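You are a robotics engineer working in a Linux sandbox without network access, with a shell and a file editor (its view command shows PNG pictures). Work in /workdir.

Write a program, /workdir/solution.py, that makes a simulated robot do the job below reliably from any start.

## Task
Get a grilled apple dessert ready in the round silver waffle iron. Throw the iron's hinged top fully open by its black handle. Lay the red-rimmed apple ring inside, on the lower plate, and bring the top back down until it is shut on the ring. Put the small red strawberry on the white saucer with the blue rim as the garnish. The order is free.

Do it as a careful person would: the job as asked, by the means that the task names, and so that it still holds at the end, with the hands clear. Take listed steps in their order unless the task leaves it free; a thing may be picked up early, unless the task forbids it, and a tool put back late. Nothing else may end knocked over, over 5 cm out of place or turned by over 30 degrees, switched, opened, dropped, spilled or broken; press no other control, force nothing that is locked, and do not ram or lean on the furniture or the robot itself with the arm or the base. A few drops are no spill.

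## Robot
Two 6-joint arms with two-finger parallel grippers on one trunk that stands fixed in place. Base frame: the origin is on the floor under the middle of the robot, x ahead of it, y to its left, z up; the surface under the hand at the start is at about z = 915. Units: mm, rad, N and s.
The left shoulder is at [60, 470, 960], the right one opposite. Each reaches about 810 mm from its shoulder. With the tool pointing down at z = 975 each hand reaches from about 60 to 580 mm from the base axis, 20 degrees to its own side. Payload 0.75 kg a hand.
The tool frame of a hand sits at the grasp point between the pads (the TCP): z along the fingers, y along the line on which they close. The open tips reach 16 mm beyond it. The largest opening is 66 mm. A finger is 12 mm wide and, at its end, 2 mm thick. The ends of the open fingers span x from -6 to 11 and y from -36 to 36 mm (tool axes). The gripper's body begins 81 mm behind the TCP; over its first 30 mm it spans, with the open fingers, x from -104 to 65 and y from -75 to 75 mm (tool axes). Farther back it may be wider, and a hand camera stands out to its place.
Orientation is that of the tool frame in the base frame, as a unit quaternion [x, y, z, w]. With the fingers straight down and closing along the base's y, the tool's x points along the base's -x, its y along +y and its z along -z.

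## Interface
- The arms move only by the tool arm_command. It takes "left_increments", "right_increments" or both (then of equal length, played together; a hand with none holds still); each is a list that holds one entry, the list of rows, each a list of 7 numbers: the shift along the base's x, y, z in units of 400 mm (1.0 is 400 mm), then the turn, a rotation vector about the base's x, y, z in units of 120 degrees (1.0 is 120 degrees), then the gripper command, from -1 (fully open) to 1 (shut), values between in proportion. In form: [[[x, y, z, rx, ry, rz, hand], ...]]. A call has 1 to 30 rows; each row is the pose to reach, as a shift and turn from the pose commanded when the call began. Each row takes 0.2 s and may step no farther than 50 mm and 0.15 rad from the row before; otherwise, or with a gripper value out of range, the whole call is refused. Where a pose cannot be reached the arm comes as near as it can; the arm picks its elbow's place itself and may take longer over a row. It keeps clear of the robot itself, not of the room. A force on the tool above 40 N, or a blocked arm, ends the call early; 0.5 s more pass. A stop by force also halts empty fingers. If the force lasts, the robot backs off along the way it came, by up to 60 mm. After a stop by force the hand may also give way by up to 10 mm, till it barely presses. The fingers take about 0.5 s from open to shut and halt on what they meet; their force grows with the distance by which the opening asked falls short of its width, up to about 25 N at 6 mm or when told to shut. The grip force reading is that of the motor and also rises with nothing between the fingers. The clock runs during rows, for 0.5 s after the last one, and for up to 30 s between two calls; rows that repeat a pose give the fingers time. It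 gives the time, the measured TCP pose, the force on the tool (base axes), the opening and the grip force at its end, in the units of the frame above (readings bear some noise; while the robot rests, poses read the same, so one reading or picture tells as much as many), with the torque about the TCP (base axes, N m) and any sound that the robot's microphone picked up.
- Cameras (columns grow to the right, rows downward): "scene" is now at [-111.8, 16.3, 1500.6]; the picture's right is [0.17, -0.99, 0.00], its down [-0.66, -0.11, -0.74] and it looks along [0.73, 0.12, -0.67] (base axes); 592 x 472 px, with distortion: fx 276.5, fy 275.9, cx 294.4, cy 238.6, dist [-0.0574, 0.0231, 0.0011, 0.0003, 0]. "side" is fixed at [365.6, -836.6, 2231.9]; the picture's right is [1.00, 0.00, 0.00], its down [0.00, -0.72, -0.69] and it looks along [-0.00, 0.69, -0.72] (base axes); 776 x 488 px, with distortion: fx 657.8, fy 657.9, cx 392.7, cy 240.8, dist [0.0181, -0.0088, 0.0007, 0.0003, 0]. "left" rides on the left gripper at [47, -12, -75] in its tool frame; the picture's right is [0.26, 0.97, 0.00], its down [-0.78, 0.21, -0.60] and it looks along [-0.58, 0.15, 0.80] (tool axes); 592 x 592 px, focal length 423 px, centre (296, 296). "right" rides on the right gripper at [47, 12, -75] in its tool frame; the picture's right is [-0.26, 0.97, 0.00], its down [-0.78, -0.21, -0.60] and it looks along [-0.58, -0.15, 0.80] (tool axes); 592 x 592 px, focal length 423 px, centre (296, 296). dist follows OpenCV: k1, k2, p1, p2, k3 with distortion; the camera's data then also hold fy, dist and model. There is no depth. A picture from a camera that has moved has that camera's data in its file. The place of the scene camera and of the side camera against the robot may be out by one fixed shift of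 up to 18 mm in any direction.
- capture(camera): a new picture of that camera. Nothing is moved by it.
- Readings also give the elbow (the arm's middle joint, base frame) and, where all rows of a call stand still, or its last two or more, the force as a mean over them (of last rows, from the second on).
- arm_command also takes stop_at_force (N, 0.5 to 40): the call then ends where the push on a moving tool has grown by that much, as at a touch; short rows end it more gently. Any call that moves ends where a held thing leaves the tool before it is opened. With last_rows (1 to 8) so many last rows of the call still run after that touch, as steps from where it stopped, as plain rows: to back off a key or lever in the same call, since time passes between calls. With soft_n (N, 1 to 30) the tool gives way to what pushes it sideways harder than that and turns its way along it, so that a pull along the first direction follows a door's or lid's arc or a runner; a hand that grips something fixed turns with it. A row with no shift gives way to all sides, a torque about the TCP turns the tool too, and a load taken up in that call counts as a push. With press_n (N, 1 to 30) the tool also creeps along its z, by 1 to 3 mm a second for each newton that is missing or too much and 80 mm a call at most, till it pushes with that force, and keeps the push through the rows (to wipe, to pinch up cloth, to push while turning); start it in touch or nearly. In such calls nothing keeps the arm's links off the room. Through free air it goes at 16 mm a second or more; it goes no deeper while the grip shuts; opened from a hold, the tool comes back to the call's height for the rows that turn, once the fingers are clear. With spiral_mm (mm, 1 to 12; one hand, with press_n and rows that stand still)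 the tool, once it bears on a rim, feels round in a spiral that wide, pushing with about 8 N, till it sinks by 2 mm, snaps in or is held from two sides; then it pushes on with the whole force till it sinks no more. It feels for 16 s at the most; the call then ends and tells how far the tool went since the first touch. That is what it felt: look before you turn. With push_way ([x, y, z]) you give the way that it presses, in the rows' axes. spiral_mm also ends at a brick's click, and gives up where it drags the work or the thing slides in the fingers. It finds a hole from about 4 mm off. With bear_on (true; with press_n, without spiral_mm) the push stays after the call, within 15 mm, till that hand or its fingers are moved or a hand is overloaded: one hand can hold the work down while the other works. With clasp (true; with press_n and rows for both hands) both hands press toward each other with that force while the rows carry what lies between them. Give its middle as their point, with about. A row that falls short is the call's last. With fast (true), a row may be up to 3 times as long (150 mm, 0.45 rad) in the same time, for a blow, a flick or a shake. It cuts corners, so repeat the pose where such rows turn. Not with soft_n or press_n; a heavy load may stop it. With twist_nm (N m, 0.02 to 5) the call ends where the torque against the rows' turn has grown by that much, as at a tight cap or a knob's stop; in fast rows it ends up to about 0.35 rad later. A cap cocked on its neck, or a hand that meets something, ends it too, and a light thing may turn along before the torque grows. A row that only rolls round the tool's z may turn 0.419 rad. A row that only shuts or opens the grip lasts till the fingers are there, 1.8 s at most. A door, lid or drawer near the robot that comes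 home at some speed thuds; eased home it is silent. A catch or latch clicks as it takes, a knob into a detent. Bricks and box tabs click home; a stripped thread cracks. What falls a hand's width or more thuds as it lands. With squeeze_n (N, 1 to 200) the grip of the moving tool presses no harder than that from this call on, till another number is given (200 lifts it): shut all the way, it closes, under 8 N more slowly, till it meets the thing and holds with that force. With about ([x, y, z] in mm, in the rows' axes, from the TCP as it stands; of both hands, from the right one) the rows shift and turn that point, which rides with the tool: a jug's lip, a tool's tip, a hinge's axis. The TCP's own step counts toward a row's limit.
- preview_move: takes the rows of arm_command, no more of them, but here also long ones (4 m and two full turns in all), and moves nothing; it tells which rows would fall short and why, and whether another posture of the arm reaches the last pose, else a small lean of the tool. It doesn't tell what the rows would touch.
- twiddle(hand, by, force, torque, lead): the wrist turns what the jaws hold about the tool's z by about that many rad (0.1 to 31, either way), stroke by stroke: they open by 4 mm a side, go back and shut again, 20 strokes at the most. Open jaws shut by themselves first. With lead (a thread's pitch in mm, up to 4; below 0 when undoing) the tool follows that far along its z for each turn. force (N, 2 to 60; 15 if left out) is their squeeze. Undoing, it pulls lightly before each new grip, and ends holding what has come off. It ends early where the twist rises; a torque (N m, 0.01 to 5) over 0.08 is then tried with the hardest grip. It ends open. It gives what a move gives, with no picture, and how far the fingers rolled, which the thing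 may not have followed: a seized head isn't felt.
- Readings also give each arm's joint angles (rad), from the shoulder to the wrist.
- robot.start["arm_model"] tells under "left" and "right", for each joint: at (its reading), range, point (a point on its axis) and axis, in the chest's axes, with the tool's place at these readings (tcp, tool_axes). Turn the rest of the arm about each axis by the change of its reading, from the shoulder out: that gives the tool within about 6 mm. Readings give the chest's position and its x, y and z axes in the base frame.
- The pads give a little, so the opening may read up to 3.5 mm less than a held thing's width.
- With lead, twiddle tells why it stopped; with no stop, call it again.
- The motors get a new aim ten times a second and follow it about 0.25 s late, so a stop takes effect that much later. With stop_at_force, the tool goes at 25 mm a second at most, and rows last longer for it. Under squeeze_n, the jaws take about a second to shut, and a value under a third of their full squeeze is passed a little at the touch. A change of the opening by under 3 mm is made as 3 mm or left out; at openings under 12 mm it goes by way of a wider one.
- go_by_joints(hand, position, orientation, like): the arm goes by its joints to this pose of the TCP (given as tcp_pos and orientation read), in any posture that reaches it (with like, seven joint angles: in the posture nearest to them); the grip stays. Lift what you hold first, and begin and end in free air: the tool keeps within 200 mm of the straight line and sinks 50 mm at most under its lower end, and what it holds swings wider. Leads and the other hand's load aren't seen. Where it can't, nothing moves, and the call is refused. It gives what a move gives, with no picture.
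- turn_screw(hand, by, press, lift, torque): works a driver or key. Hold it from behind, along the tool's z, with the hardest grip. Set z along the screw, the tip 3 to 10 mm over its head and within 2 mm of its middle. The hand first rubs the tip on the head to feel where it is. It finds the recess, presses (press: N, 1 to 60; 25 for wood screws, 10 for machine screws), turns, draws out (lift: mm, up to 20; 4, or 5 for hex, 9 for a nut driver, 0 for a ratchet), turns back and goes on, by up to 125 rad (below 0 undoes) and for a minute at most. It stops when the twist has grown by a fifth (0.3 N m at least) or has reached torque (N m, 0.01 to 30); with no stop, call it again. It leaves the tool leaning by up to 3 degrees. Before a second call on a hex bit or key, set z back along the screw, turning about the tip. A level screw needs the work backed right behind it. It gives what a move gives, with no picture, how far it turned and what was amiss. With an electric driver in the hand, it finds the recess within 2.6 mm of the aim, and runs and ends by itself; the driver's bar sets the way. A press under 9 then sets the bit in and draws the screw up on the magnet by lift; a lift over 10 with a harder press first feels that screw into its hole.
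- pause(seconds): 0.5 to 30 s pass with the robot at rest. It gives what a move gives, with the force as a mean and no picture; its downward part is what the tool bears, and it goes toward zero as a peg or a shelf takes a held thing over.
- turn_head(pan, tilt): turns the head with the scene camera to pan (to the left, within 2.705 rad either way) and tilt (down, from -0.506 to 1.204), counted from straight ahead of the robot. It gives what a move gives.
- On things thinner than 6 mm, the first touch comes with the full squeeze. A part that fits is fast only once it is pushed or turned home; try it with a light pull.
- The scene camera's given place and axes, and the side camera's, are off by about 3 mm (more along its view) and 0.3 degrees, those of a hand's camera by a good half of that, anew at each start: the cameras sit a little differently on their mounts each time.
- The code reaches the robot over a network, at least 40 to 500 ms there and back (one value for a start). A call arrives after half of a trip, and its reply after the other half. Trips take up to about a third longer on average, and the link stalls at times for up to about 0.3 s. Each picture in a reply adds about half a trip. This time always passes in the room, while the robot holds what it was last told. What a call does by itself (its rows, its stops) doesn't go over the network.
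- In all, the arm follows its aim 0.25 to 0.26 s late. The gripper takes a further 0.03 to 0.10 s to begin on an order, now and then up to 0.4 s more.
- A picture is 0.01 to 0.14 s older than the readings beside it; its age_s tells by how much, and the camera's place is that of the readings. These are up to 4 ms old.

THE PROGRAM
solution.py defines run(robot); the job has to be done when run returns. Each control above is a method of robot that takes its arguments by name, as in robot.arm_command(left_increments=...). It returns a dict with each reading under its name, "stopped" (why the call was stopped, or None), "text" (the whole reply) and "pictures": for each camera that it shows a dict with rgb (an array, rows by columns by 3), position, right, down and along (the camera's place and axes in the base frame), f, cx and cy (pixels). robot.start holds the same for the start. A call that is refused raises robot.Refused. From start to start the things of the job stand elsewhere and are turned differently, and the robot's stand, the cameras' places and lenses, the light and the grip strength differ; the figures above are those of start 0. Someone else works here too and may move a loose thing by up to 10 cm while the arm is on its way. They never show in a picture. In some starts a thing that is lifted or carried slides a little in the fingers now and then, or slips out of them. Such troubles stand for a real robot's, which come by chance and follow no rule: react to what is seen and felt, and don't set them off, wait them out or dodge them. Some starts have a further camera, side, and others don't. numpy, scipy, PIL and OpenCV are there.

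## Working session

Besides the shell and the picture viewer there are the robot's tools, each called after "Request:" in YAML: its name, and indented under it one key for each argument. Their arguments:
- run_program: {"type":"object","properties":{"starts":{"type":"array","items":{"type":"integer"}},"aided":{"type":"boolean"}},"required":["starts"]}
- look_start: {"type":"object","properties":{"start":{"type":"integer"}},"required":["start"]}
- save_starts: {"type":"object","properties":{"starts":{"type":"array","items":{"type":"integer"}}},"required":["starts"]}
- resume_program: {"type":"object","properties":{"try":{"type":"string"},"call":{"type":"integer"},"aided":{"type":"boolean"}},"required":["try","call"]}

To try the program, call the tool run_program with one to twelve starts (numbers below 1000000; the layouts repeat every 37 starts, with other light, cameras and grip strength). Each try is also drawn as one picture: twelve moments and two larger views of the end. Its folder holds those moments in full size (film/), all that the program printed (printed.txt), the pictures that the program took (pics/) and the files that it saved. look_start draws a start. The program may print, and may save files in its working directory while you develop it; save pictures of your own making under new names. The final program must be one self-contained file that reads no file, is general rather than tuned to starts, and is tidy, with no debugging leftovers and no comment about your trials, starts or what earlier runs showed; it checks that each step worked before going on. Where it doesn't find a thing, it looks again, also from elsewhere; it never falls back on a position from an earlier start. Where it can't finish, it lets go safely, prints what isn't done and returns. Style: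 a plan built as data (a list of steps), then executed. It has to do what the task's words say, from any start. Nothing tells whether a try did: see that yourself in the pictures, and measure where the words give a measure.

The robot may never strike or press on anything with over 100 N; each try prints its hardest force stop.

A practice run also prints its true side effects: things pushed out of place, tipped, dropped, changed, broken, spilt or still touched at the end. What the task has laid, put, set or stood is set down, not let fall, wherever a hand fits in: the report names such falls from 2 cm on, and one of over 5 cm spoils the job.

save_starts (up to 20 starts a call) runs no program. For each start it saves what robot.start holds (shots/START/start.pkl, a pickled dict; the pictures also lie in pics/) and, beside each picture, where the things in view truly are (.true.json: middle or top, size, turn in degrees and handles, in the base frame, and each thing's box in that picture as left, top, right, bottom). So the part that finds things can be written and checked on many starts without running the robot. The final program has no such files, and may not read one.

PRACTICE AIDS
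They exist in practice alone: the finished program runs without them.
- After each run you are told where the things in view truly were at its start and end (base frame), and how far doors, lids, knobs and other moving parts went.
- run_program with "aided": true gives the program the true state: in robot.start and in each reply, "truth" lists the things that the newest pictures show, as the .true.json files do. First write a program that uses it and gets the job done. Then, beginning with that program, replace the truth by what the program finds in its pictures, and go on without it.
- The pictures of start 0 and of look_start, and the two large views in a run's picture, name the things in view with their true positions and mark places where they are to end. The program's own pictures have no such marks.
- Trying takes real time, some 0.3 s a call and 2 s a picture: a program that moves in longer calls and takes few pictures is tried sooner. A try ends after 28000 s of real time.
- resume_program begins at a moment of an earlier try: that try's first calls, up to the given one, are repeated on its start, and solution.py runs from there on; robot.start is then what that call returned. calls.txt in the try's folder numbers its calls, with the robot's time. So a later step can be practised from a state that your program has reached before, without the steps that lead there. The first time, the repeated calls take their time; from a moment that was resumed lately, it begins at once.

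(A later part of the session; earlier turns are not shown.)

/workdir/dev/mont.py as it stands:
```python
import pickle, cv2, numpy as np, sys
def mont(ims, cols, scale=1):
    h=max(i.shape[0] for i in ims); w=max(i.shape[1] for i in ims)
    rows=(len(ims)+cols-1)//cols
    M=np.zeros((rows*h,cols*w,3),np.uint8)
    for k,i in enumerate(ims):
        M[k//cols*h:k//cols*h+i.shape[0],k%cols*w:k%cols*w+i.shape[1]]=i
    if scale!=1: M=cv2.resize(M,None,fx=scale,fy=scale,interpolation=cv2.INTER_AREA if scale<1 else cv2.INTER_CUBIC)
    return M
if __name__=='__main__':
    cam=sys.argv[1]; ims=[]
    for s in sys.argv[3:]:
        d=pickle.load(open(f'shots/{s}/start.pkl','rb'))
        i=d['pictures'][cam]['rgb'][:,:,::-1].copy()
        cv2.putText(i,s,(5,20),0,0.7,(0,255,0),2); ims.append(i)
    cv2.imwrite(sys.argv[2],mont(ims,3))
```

View /workdir/dev/m1.png

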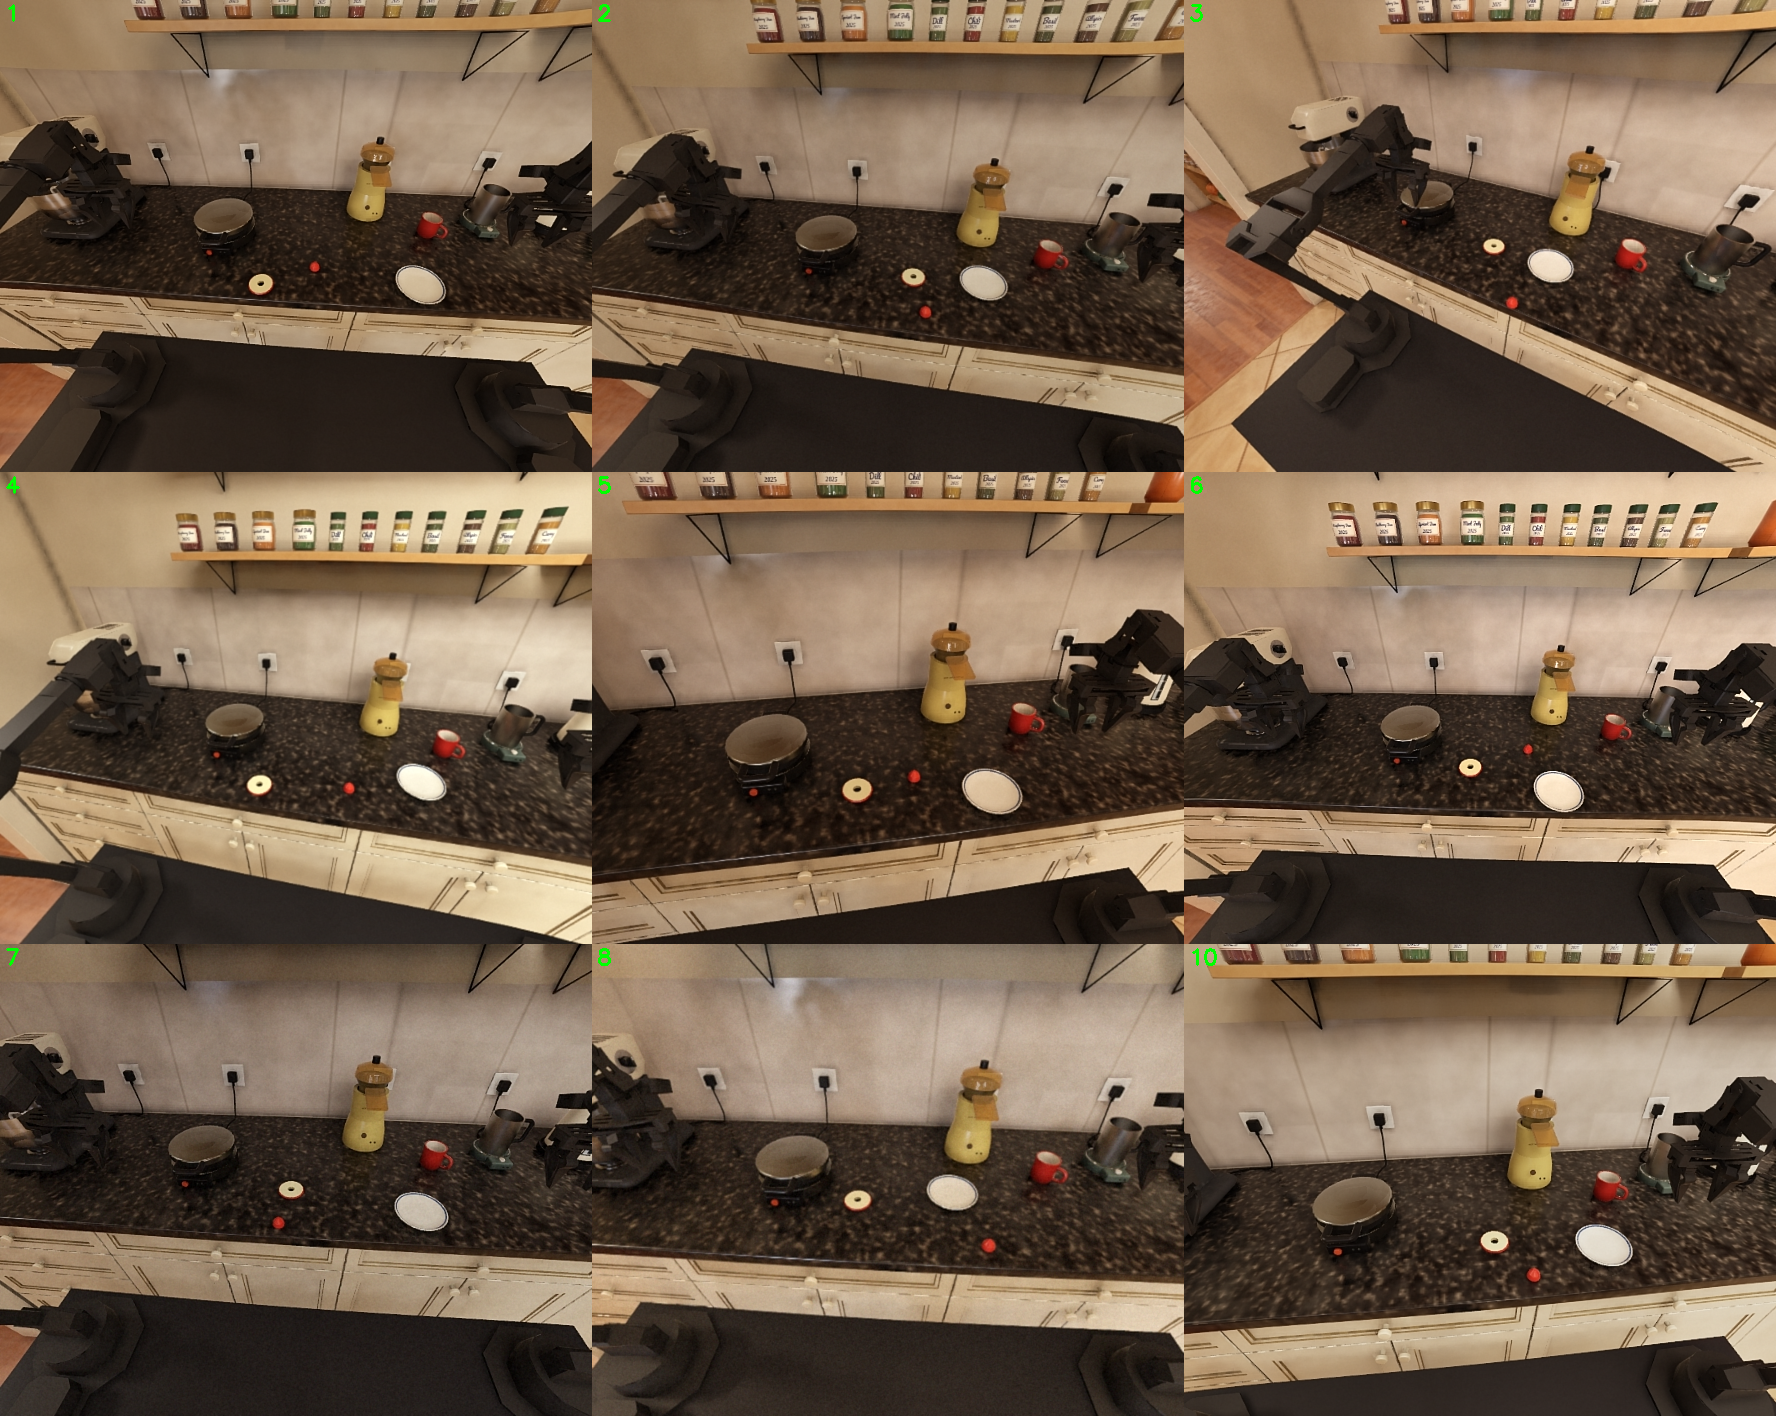

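View /workdir/dev/m2.png

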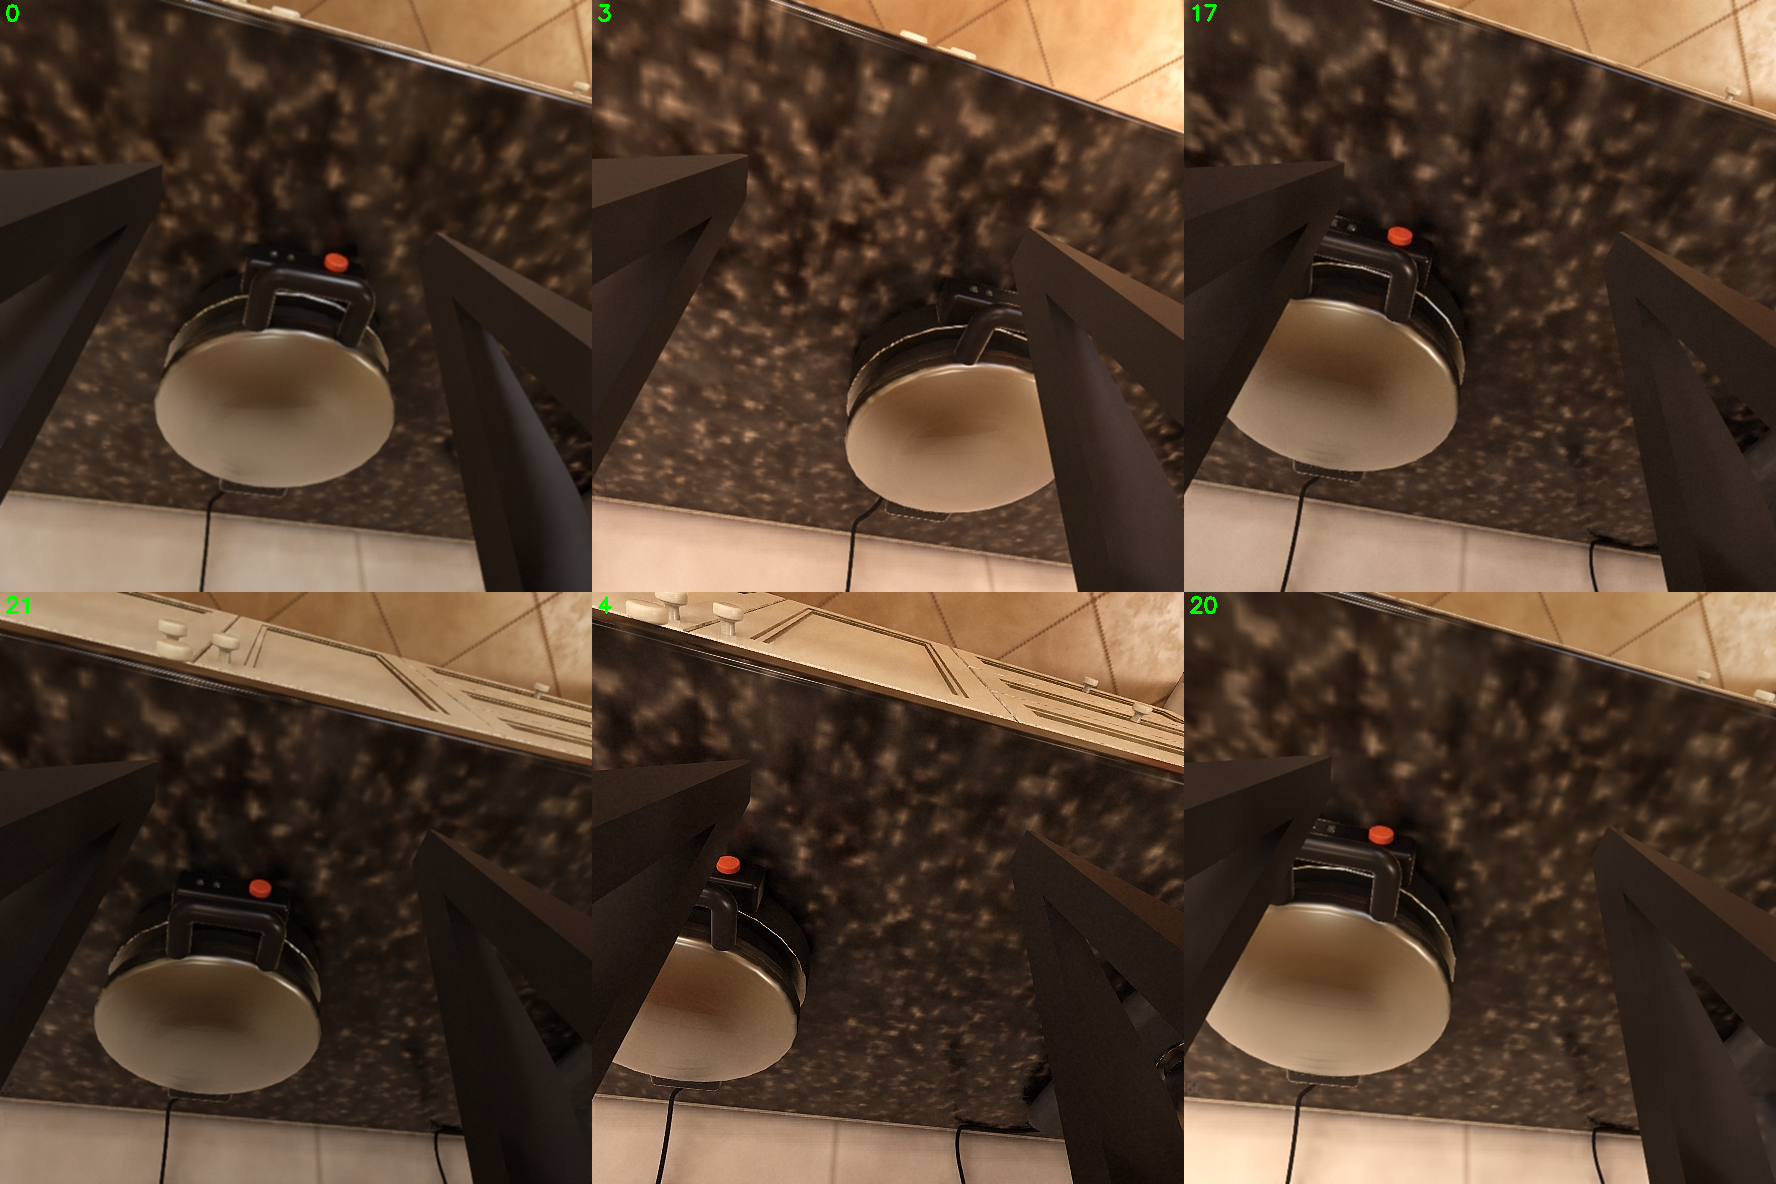

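```bash
cd /workdir; cat > dev/base0.py <<'E'
import numpy as np, pickle, time
from scipy.spatial.transform import Rotation as Rot
LOG=[]
def tool(yaw,tilt,roll=0):
    base=np.array([[-1,0,0],[0,1,0],[0,0,-1.]])
    return Rot.from_euler('z',yaw,degrees=True).as_matrix()@Rot.from_euler('y',-tilt,degrees=True).as_matrix()@base@Rot.from_euler('z',roll,degrees=True).as_matrix()
class Arm:
    def __init__(s,robot,side):
        s.r=robot; s.side=side; s.last=robot.start; s.g=1-2*min(66,s.last[side+'_width'])/66
        s.cp=s.p.copy(); s.cR=s.R.copy()
    @property
    def p(s): return np.array(s.last[s.side+'_tcp_pos'],float)
    @property
    def R(s): return Rot.from_quat(s.last[s.side+'_orientation']).as_matrix()
    def path(s,poses,tag='',**kw):
        rows=[]
        for p,R in poses:
            rows.append([*((np.array(p)-s.cp)/400),*(Rot.from_matrix(R@s.cR.T).as_rotvec()/np.radians(120)),s.g])
        rows=[[float(x) for x in r] for r in rows]
        s.last=s.r.arm_command(**{s.side+'_increments':[rows]},**kw)
        s.cp=np.array(poses[-1][0],float); s.cR=poses[-1][1]
        s.show(tag)
        if s.last['stopped']: s.cp=s.p.copy(); s.cR=s.R.copy()
    def show(s,tag):
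        L=s.last
        print(tag,'t',L['t'],'cmd',s.cp.round(1),'err',(s.p-s.cp).round(1),'rot',np.degrees(Rot.from_matrix(s.R@s.cR.T).as_rotvec()).round(1),'F',L[s.side+'_wrist_force'],'w',L[s.side+'_width'],L[s.side+'_gripper_force'],L['stopped'] or '',list(L.get('pictures',{})))
        LOG.append(dict(tag=tag,side=s.side,cp=s.cp.copy(),cR=s.cR.copy(),reply=L))
    def go(s,p,R=None,w=None,step=25,hold=0,tag='',**kw):
        if w is not None: s.g=1-2*w/66
        R=s.cR if R is None else R
        p=np.array(p,float); rv=Rot.from_matrix(R@s.cR.T).as_rotvec()
        n=int(max(1,np.ceil(np.linalg.norm(p-s.cp)/step),np.ceil(np.linalg.norm(rv)/0.12)))
        poses=[(s.cp+(p-s.cp)*k/n,Rot.from_rotvec(rv*k/n).as_matrix()@s.cR) for k in range(1,n+1)]
        poses+=[poses[-1]]*hold
        for i in range(0,len(poses),30):
            s.path(poses[i:i+30],tag,**kw)
            if s.last['stopped']: break
    def pic(s,tag='',cam=None):
        r=s.r.capture(camera=cam or s.side)
        LOG.append(dict(tag=tag,side=s.side,cp=s.cp.copy(),cR=s.cR.copy(),reply=r,prev=s.last))
        return r
def truth(r): 
    t=r['truth']
    if isinstance(t,dict): t=t.get('things',t)
    return {x['name']:x for x in t}
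def dump(): pickle.dump(LOG,open('log.pkl','wb'))
E
cat > dev/e1.py <<'E'
def run(robot):
    try: run2(robot)
    finally: dump()
def run2(robot):
    import os; print(os.getcwd(), os.listdir('.'))
    LOG.append(dict(tag='start',reply=robot.start))
    T=truth(robot.start)
    a=Arm(robot,'left')
    ring=np.array(T['apple ring']['centre'])
    yaw=np.degrees(np.arctan2(ring[1]-470,ring[0]-60))
    R=tool(yaw,10)
    a.go(ring+[-40,0,200],R,tag='above')
    print(a.last['text']); print(a.last.keys())
    r=a.pic('h200'); print(r['text'], r.keys())
    a.go(ring+[-40,0,120],R); a.pic('h120')
    a.go(ring+[-20,0,70],R); a.pic('h70')
    a.go(ring+[0,0,50],R,w=40); a.pic('h50')
    for d in [(2,0,0),(2,0,0),(2,0,0),(2,0,0),(-2,0,0),(-2,0,0),(-2,0,0),(-2,0,0),(-2,0,0),(0,2,0),(0,2,0),(0,2,0),(0,2,0),(0,2,0),(0,-2,0),(0,-2,0),(0,-2,0),(0,-2,0),(0,-2,0),(0,0,2),(0,0,2),(0,0,2),(0,0,2),(0,0,2),(0,0,2),(0,0,-2),(0,0,-2),(0,0,-2),(0,0,-2),(0,0,-2),(0,0,-2)]:
        a.go(a.cp+d,tag=str(d))
    a.go(a.cp,hold=10,tag='hold'); a.pic('h50b')
    a.go(a.cp+[0,30,0]); a.pic('y+')
    a.go(a.cp+[0,-30,0]); a.pic('y0')
    a.go(a.cp+[0,-30,0]); a.pic('y-')
    a.go(a.cp+[0,30,0]); a.pic('y0')
    a.go(a.cp,w=0,hold=3); a.pic('shut')
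    a.go(ring+[-60,0,200],R,w=66); a.pic('up')
    H=np.array(T['waffle iron lid']['handles'][0])
    for roll in (90,-90):
        R=tool(0,40,0); a.go(H-R[:,2]*120,R); a.pic('roll0')
        R=tool(0,40,roll)
        a.go(H-R[:,2]*120,R); a.pic('pre120')
        a.go(H-R[:,2]*60,R); a.pic('pre60'); a.pic('pre60','side')
        a.go(H-R[:,2]*120,R)
E
cat dev/base0.py dev/e1.py > solution.py
```

```text
(no output)
```

Request:
run_program:
  starts: [0]
  aided: true

```text
start 0: the program ran to its end; ended at 69 s after 69 calls; force stops 0; side effects: none; picture: runs/003_start0/film.png
truly, at the start (base frame, mm): waffle iron lid middle [543.0, 510.0, 1001.0], turned to -0.0 degrees (shut 0.0, open 100.0); apple ring middle [453.0, 296.0, 919.0], turned -15.0 degrees; hulled strawberry middle [341.0, 114.0, 930.0], turned -30.0 degrees; china saucer middle [342.0, -52.0, 927.0], turned 136.0 degrees; waffle iron power button middle [421.0, 532.0, 940.0], slid to -0.0 (shut 0.0, open 3.0); waffle iron middle [553.0, 510.0, 957.0], turned -90.0 degrees; frother start button middle [606.0, -460.0, 946.0], slid to -0.0 (shut 0.0, open 3.0); frother jug middle [680.0, -485.0, 1005.0], turned -90.0 degrees; candle drawer middle [490.0, 425.0, 777.0], slid to 0.0 (shut 0.0, open 384.0); milk frother middle [666.0, -460.0, 929.0], turned -90.0 degrees; corn cup middle [587.0, -241.0, 953.0], turned -140.0 degrees; spice drawer middle [490.0, -325.0, 777.0], slid to 0.0 (shut 0.0, open 384.0)
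truly, at the end (base frame, mm): waffle iron lid middle [543.0, 510.0, 1001.0], turned to -0.0 degrees (shut 0.0, open 100.0); apple ring middle [453.0, 296.0, 919.0], turned -15.0 degrees; hulled strawberry middle [341.0, 114.0, 930.0], turned -30.0 degrees; china saucer middle [342.0, -52.0, 927.0], turned 136.0 degrees; waffle iron power button middle [421.0, 532.0, 940.0], slid to -0.0 (shut 0.0, open 3.0); waffle iron middle [553.0, 510.0, 957.0], turned -90.0 degrees; candle drawer middle [490.0, 425.0, 777.0], slid to 0.0 (shut 0.0, open 384.0); frother start button middle [606.0, -460.0, 946.0], slid to -0.0 (shut 0.0, open 3.0); frother jug middle [680.0, -485.0, 1005.0], turned -90.0 degrees; milk frother middle [666.0, -460.0, 929.0], turned -90.0 degrees; corn cup middle [587.0, -241.0, 953.0], turned -140.0 degrees
truly, parts that move: waffle iron lid turns from 0 (shut) to 100 (open) degrees: -0 at the start, -0 to -0 on the way, -0 at the end; waffle iron power button slides from 0 (shut) to 3 (open) mm: -0 at the start, -0 to -0 on the way, -0 at the end; frother start button slides from 0 (shut) to 3 (open) mm: -0 at the start, -0 to -0 on the way, -0 at the end; candle drawer slides from 0 (shut) to 384 (open) mm: 0 at the start, 0 to 0 on the way, 0 at the end; spice drawer slides from 0 (shut) to 384 (open) mm: 0 at the start, 0 to 0 on the way, 0 at the end; popper power button slides from 0 (shut) to 3 (open) mm: -0 at the start, -0 to -0 on the way, -0 at the end
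F [-2.4, 2.1, -8.4] w 40.2 0.0  []
(0, 0, 2) t 30.2 cmd [451. 296. 981.] err [ -5.    2.  -17.4] rot [ 0.8  1.9 -0.3] F [-1.4, 0.7, -10.1] w 40.2 0.1  []
(0, 0, -2) t 31.1 cmd [451. 296. 979.] err [ -4.2   1.6 -14.5] rot [ 0.6  1.7 -0.2] F [-2.4, 1.9, -7.4] w 40.2 0.0  []
(0, 0, -2) t 32.0 cmd [451. 296. 977.] err [ -3.9   1.1 -12.2] rot [ 0.6  1.5 -0.2] F [3.7, -1.1, -1.4] w 40.2 0.0  []
(0, 0, -2) t 32.9 cmd [451. 296. 975.] err [ -2.6   0.4 -10. ] rot [ 0.4  1.1 -0.2] F [5.8, -2.8, 0.3] w 40.2 0.2  []
(0, 0, -2) t 33.8 cmd [451. 296. 973.] err [-1.7 -0.1 -7.8] rot [ 0.2  0.9 -0.2] F [10.6, -4.6, 3.5] w 40.2 0.1  []
(0, 0, -2) t 34.6 cmd [451. 296. 971.] err [-1.3 -0.3 -5.8] rot [ 0.2  0.7 -0.2] F [10.5, -4.5, 3.4] w 40.2 0.1  []
(0, 0, -2) t 35.5 cmd [451. 296. 969.] err [-1.2 -0.2 -5.1] rot [ 0.1  0.6 -0.2] F [11.3, -4.6, 4.6] w 40.2 0.1  []
hold t 38.4 cmd [451. 296. 969.] err [-1.7  0.  -5.6] rot [ 0.1  0.6 -0.2] F [7.7, -2.7, 2.8] w 40.2 0.0  []
 t 39.8 cmd [451. 326. 969.] err [ -0.9   0.  -11.6] rot [ 0.6  1.4 -0.2] F [16.9, -7.2, 1.3] w 40.2 0.0  []
 t 41.2 cmd [451. 296. 969.] err [-3.6  3.2 -2.1] rot [-0.1  0.  -0.1] F [-15.8, 6.9, -4.8] w 40.2 0.1  []
 t 42.5 cmd [451. 266. 969.] err [-3.3  3.3 -3.3] rot [-0.1  0.  -0.2] F [-15.2, 8.5, -4.3] w 40.2 0.0  []
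 t 43.9 cmd [451. 296. 969.] err [ -1.1  -0.9 -12.2] rot [ 0.8  1.4 -0.2] F [18.3, -8.1, 1.3] w 40.2 0.1  []
 t 45.9 cmd [451. 296. 969.] err [ -1.5  -0.7 -12.4] rot [ 0.5  1.3 -0.3] F [16.9, -7.6, 1.1] w 0.0 19.6  []
 t 48.3 cmd [ 393.  296. 1119.] err [  2.6   0.  -15.7] rot [ 1.   1.9 -0.4] F [1.0, 0.9, -9.4] w 65.5 0.0  []
 t 51.2 cmd [ 329.9  510.  1088.9] err [ 0.7 -0.5 -1.5] rot [ 0.   0.6 -0.5] F [9.8, 2.0, 9.0] w 65.5 0.0  []
 t 55.0 cmd [ 329.9  510.  1088.9] err [-2.   0.3 -3.1] rot [-0.8  1.1 -0.4] F [-1.3, -2.2, -8.1] w 65.5 0.0  []
 t 56.6 cmd [ 368.4  510.  1043. ] err [-3.3 -0.4  4.4] rot [-0.5  0.2 -0.5] F [-1.2, 1.8, 8.2] w 65.5 0.1  []
 t 58.4 cmd [ 329.9  510.  1088.9] err [ 1.   1.6 -9.2] rot [-1.   2.  -0.5] F [3.8, -1.9, -9.4] w 65.5 0.0  []
 t 62.0 cmd [ 329.9  510.  1088.9] err [ 0.7  0.2 -2.6] rot [ 0.   0.4 -0.5] F [8.5, 3.0, 3.8] w 65.5 0.1  []
 t 65.8 cmd [ 329.9  510.  1088.9] err [-1.1  0.4 -4.2] rot [0.6 1.2 0.4] F [2.6, 2.1, -5.2] w 65.5 0.1  []
 t 67.4 cmd [ 368.4  510.  1043. ] err [-2.3 -0.6  4.8] rot [0.6 0.  0.4] F [-0.4, 1.5, 8.4] w 65.5 0.0  []
 t 69.2 cmd [ 329.9  510.  1088.9] err [ 0.6  0.5 -9.1] rot [0.2 1.8 0.4] F [4.2, -1.9, -9.3] w 65.5 0.0  []
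```

```bash
cd /workdir; ls runs runs/003_start0 runs/003_start0/pics; head -c 9000 runs/003_start0/printed.txt | cut -c1-260 | grep -v truth; head -5 runs/003_start0/calls.txt | cut -c1-200
```

```text
runs:
003_start0

runs/003_start0:
calls.txt
film
film.png
log.pkl
pics
printed.txt
solution.py

runs/003_start0/pics:
000_left.json
000_left.png
000_right.json
000_right.png
000_scene.json
000_scene.png
000_side.json
000_side.png
002_left.json
002_left.png
004_left.json
004_left.png
007_left.json
007_left.png
009_left.json
009_left.png
048_left.json
048_left.png
050_left.json
050_left.png
052_left.json
052_left.png
054_left.json
054_left.png
057_left.json
057_left.png
059_left.json
059_left.png
061_left.json
061_left.png
064_left.json
064_left.png
066_left.json
066_left.png
069_left.json
069_left.png
070_side.json
070_side.png
074_left.json
074_left.png
076_left.json
076_left.png
079_left.json
079_left.png
080_side.json
080_side.png
/workdir/runs/003_start0 ['.link', 'solution.py', 'printed.txt', 'pics']
above t 2.5 cmd [ 413.  296. 1119.] err [-4.5  2.7 -1.3] rot [-0.   0.5  0.2] F [-13.6, 6.7, -10.6] w 65.9 0.0  []
t: 2.5
left_tcp_pos: [408.5, 298.7, 1117.7]
left_orientation: [0.204, 0.975, -0.019, 0.081]
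left_wrist_force: [-13.6, 6.7, -10.6]
left_wrist_torque: [0.18, 0.35, 0.04]
left_width: 65.9
left_gripper_force: 0.0
left_joint angles: [0.459, 0.003, 0.0, 1.384, -0.003, 1.59, 0.045]
left_elbow: [114.0, 442.9, 1259.9]
right_tcp_pos: [300.3, -470.6, 1158.9]
right_orientation: [0.002, 1.0, -0.001, -0.003]
right_wrist_force: [-0.6, -0.5, -2.1]
right_wrist_torque: [-0.06, -0.3, -0.01]
right_width: 65.9
right_gripper_force: 0.0
right_joint angles: [-0.002, -0.337, 0.0, 1.583, -0.002, 1.901, 0.002]
right_elbow: [17.1, -470.0, 1262.8]
left joints allow a turn about the tool's z of: [2.967, -2.967]
chest position: [-0.0, -0.0, 959.9]
chest axes: [[1.0, 0.0, 0.0], [0.0, 1.0, 0.0], [0.0, 0.0, 1.0]]
head pan, tilt: [0.169, 0.74]
dict_keys(['stopped', 'text', 't', 'left_tcp_pos', 'left_orientation', 'left_wrist_force', 'left_wrist_torque', 'left_width', 'left_gripper_force', 'left_joint angles', 'left_elbow', 'right_tcp_pos', 'right_orientation', 'right_wrist_force', 'right_wrist_torqu
 t 4.2 cmd [ 413.  296. 1039.] err [ 0.3 -0.1 -2. ] rot [-0.   0.4  0. ] F [9.6, -4.7, 7.1] w 65.9 0.1  []
 t 5.8 cmd [433. 296. 989.] err [-2.4 -2.5  3.2] rot [-0.3 -0.5 -0.1] F [2.8, -1.1, 6.8] w 65.9 0.0  []
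 t 7.2 cmd [453. 296. 969.] err [-6.2  1.  -2.6] rot [ 0.3  0.7 -0.2] F [-15.1, 6.7, -2.8] w 40.2 0.0  []
(2, 0, 0) t 8.3 cmd [455. 296. 969.] err [-6.3  1.  -2.9] rot [ 0.3  0.6 -0.2] F [-15.5, 5.1, -3.5] w 40.2 0.0  []
(2, 0, 0) t 9.2 cmd [457. 296. 969.] err [-4.9  1.2 -2.9] rot [ 0.2  0.5 -0.2] F [-14.6, 6.3, -4.2] w 40.2 0.1  []
(2, 0, 0) t 10.1 cmd [459. 296. 969.] err [-4.4  0.8 -2.2] rot [ 0.1  0.2 -0.2] F [-16.8, 6.0, -3.9] w 40.2 0.0  []
(2, 0, 0) t 11.0 cmd [461. 296. 969.] err [-4.5  0.7 -2.1] rot [ 0.1  0.2 -0.2] F [-16.3, 5.8, -4.8] w 40.2 0.0  []
(-2, 0, 0) t 11.9 cmd [459. 296. 969.] err [-2.2  0.6 -2.4] rot [ 0.1  0.2 -0.2] F [-6.2, 2.5, -1.6] w 40.2 0.2  []
(-2, 0, 0) t 12.8 cmd [457. 296. 969.] err [-0.4  0.7 -2.6] rot [ 0.2  0.3 -0.2] F [7.6, -4.3, 4.8] w 40.2 0.0  []
(-2, 0, 0) t 13.7 cmd [455. 296. 969.] err [ 0.   1.6 -4.9] rot [ 0.3  0.8 -0.2] F [9.8, -4.3, 4.2] w 40.2 0.0  []
(-2, 0, 0) t 14.8 cmd [453. 296. 969.] err [ 0.   1.3 -7.8] rot [ 0.4  0.9 -0.2] F [13.3, -4.8, 3.4] w 40.2 0.0  []
(-2, 0, 0) t 15.6 cmd [451. 296. 969.] err [ -0.2   1.4 -10.7] rot [ 0.5  1.2 -0.2] F [15.8, -7.0, 3.0] w 40.2 0.0  []
(0, 2, 0) t 16.5 cmd [451. 298. 969.] err [ -0.7  -0.3 -11.5] rot [ 0.5  1.3 -0.2] F [16.8, -8.5, 2.4] w 40.2 0.0  []
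(0, 2, 0) t 17.4 cmd [451. 300. 969.] err [ -1.   -1.1 -12.7] rot [ 0.6  1.3 -0.2] F [17.7, -8.8, 0.9] w 40.2 0.0  []
(0, 2, 0) t 18.3 cmd [451. 302. 969.] err [ -1.1  -0.8 -12.3] rot [ 0.6  1.3 -0.2] F [17.9, -9.0, 1.1] w 40.2 0.2  []
(0, 2, 0) t 19.2 cmd [451. 304. 969.] err [ -1.3  -0.4 -12. ] rot [ 0.6  1.3 -0.2] F [17.1, -8.6, 1.9] w 40.2 0.0  []
(0, 2, 0) t 20.1 cmd [451. 306. 969.] err [ -0.8  -0.8 -12.6] rot [ 0.6  1.3 -0.2] F [17.2, -7.3, 0.4] w 40.2 0.0  []
(0, -2, 0) t 21.0 cmd [451. 304. 969.] err [ -1.    1.1 -12.6] rot [ 0.6  1.3 -0.2] F [13.3, -5.2, -1.0] w 40.2 0.1  []
(0, -2, 0) t 21.9 cmd [451. 302. 969.] err [ -2.    1.1 -12.4] rot [ 0.7  1.4 -0.1] F [7.9, -3.0, -2.6] w 40.2 0.1  []
(0, -2, 0) t 22.8 cmd [451. 300. 969.] err [ -2.6   1.5 -12.4] rot [ 0.5  1.3 -0.1] F [3.1, -0.4, -4.6] w 40.2 0.0  []
(0, -2, 0) t 23.7 cmd [451. 298. 969.] err [ -3.3   1.6 -12. ] rot [ 0.5  1.3 -0.1] F [1.6, -1.3, -5.7] w 40.2 0.0  []
(0, -2, 0) t 24.6 cmd [451. 296. 969.] err [ -3.9   2.  -11.7] rot [ 0.5  1.3 -0.2] F [-1.5, 1.3, -5.0] w 40.2 0.0  []
(0, 0, 2) t 25.6 cmd [451. 296. 971.] err [ -4.    1.8 -13.1] rot [ 0.4  1.2 -0.2] F [-2.0, 2.0, -6.2] w 40.2 0.0  []
(0, 0, 2) t 26.6 cmd [451. 296. 973.] err [ -4.8   2.2 -15. ] rot [ 0.6  1.5 -0.2] F [-2.4, 2.7, -8.8] w 40.2 0.0  []
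(0, 0, 2) t 27.5 cmd [451. 296. 975.] err [ -4.3   1.7 -14.8] rot [ 0.6  1.7 -0.2] F [-3.4, 2.6, -9.4] w 40.2 0.1  []
(0, 0, 2) t 28.4 cmd [451. 296. 977.] err [ -4.5   1.4 -15. ] rot [ 0.6  1.7 -0.2] F [-2.7, 2.1, -9.0] w 40.2 0.1  []
(0, 0, 2) t 29.3 cmd [451. 296. 979.] err [ -4.8   1.7 -16.2] rot [ 0.7  1.7 -0.2] F [-2.4, 2.1, -8.4] w 40.2 0.0  []
(0, 0, 2) t 30.2 cmd [451. 296. 981.] err [ -5.    2.  -17.4] rot [ 0.8  1.9 -0.3] F [-1.4, 0.7, -10.1] w 40.2 0.1  []
(0, 0, -2) t 31.1 cmd [451. 296. 979.] err [ -4.2   1.6 -14.5] rot [ 0.6  1.7 -0.2] F [-2.4, 1.9, -7.4] w 40.2 0.0  []
(0, 0, -2) t 32.0 cmd [451. 296. 977.] err [ -3.9   1.1 -12.2] rot [ 0.6  1.5 -0.2] F [3.7, -1.1, -1.4] w 40.2 0.0  []
(0, 0, -2) t 32.9 cmd [451. 296. 975.] err [ -2.6   0.4 -10. ] rot [ 0.4  1.1 -0.2] F [5.8, -2.8, 0.3] w 40.2 0.2  []
(0, 0, -2) t 33.8 cmd [451. 296. 973.] err [-1.7 -0.1 -7.8] rot [ 0.2  0.9 -0.2] F [10.6, -4.6, 3.5] w 40.2 0.1  []
(0, 0, -2) t 34.6 cmd [451. 296. 971.] err [-1.3 -0.3 -5.8] rot [ 0.2  0.7 -0.2] F [10.5, -4.5, 3.4] w 40.2 0.1  []
(0, 0, -2) t 35.5 cmd [451. 296. 969.] err [-1.2 -0.2 -5.1] rot [ 0.1  0.6 -0.2] F [11.3, -4.6, 4.6] w 40.2 0.1  []
hold t 38.4 cmd [451. 296. 969.] err [-1.7  0.  -5.6] rot [ 0.1  0.6 -0.2] F [7.7, -2.7, 2.8] w 40.2 0.0  []
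 t 39.8 cmd [451. 326. 969.] err [ -0.9   0.  -11.6] rot [ 0.6  1.4 -0.2] F [16.9, -7.2, 1.3] w 40.2 0.0  []
 t 41.2 cmd [451. 296. 969.] err [-3.6  3.2 -2.1] rot [-0.1  0.  -0.1] F [-15.8, 6.9, -4.8] w 40.2 0.1  []
 t 42.5 cmd [451. 266. 969.] err [-3.3  3.3 -3.3] rot [-0.1  0.  -0.2] F [-15.2, 8.5, -4.3] w 40.2 0.0  []
 t 43.9 cmd [451. 296. 969.] err [ -1.1  -0.9 -12.2] rot [ 0.8  1.4 -0.2] F [18.3, -8.1, 1.3] w 40.2 0.1  []
 t 45.9 cmd [451. 296. 969.] err [ -1.5  -0.7 -12.4] rot [ 0.5  1.3 -0.3] F [16.9, -7.6, 1.1] w 0.0 19.6  []
 t 48.3 cmd [ 393.  296. 1119.] err [  2.6   0.  -15.7] rot [ 1.   1.9 -0.4] F [1.0, 0.9, -9.4] w 65.5 0.0  []
 t 51.2 cmd [ 329.9  510.  1088.9] err [ 0.7 -0.5 -1.5] rot [ 0.   0.6 -0.5] F [9.8, 2.0, 9.0] w 65.5 0.0  []
 t 55.0 cmd [ 329.9  510.  1088.9] err [-2.   0.3 -3.1] rot [-0.8  1.1 -0.4] F [-1.3, -2.2, -8.1] w 65.5 0.0  []
 t 56.6 cmd [ 368.4  510.  1043. ] err [-3.3 -0.4  4.4] rot [-0.5  0.2 -0.5] F [-1.2, 1.8, 8.2] w 65.5 0.1  []
 t 58.4 cmd [ 329.9  510.  1088.9] err [ 1.   1.6 -9.2] rot [-1.   2.  -0.5] F [3.8, -1.9, -9.4] w 65.5 0.0  []
 t 62.0 cmd [ 329.9  510.  1088.9] err [ 0.7  0.2 -2.6] rot [ 0.   0.4 -0.5] F [8.5, 3.0, 3.8] w 65.5 0.1  []
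 t 65.8 cmd [ 329.9  510.  1088.9] err [-1.1  0.4 -4.2] rot [0.6 1.2 0.4] F [2.6, 2.1, -5.2] w 65.5 0.1  []
 t 67.4 cmd [ 368.4  510.  1043. ] err [-2.3 -0.6  4.8] rot [0.6 0.  0.4] F [-0.4, 1.5, 8.4] w 65.5 0.0  []
 t 69.2 cmd [ 329.9  510.  1088.9] err [ 0.6  0.5 -9.1] rot [0.2 1.8 0.4] F [4.2, -1.9, -9.3] w 65.5 0.0  []
1 2.5 s arm_command
2 2.6 s capture
3 4.2 s arm_command
4 4.4 s capture
5 5.8 s arm_command
```

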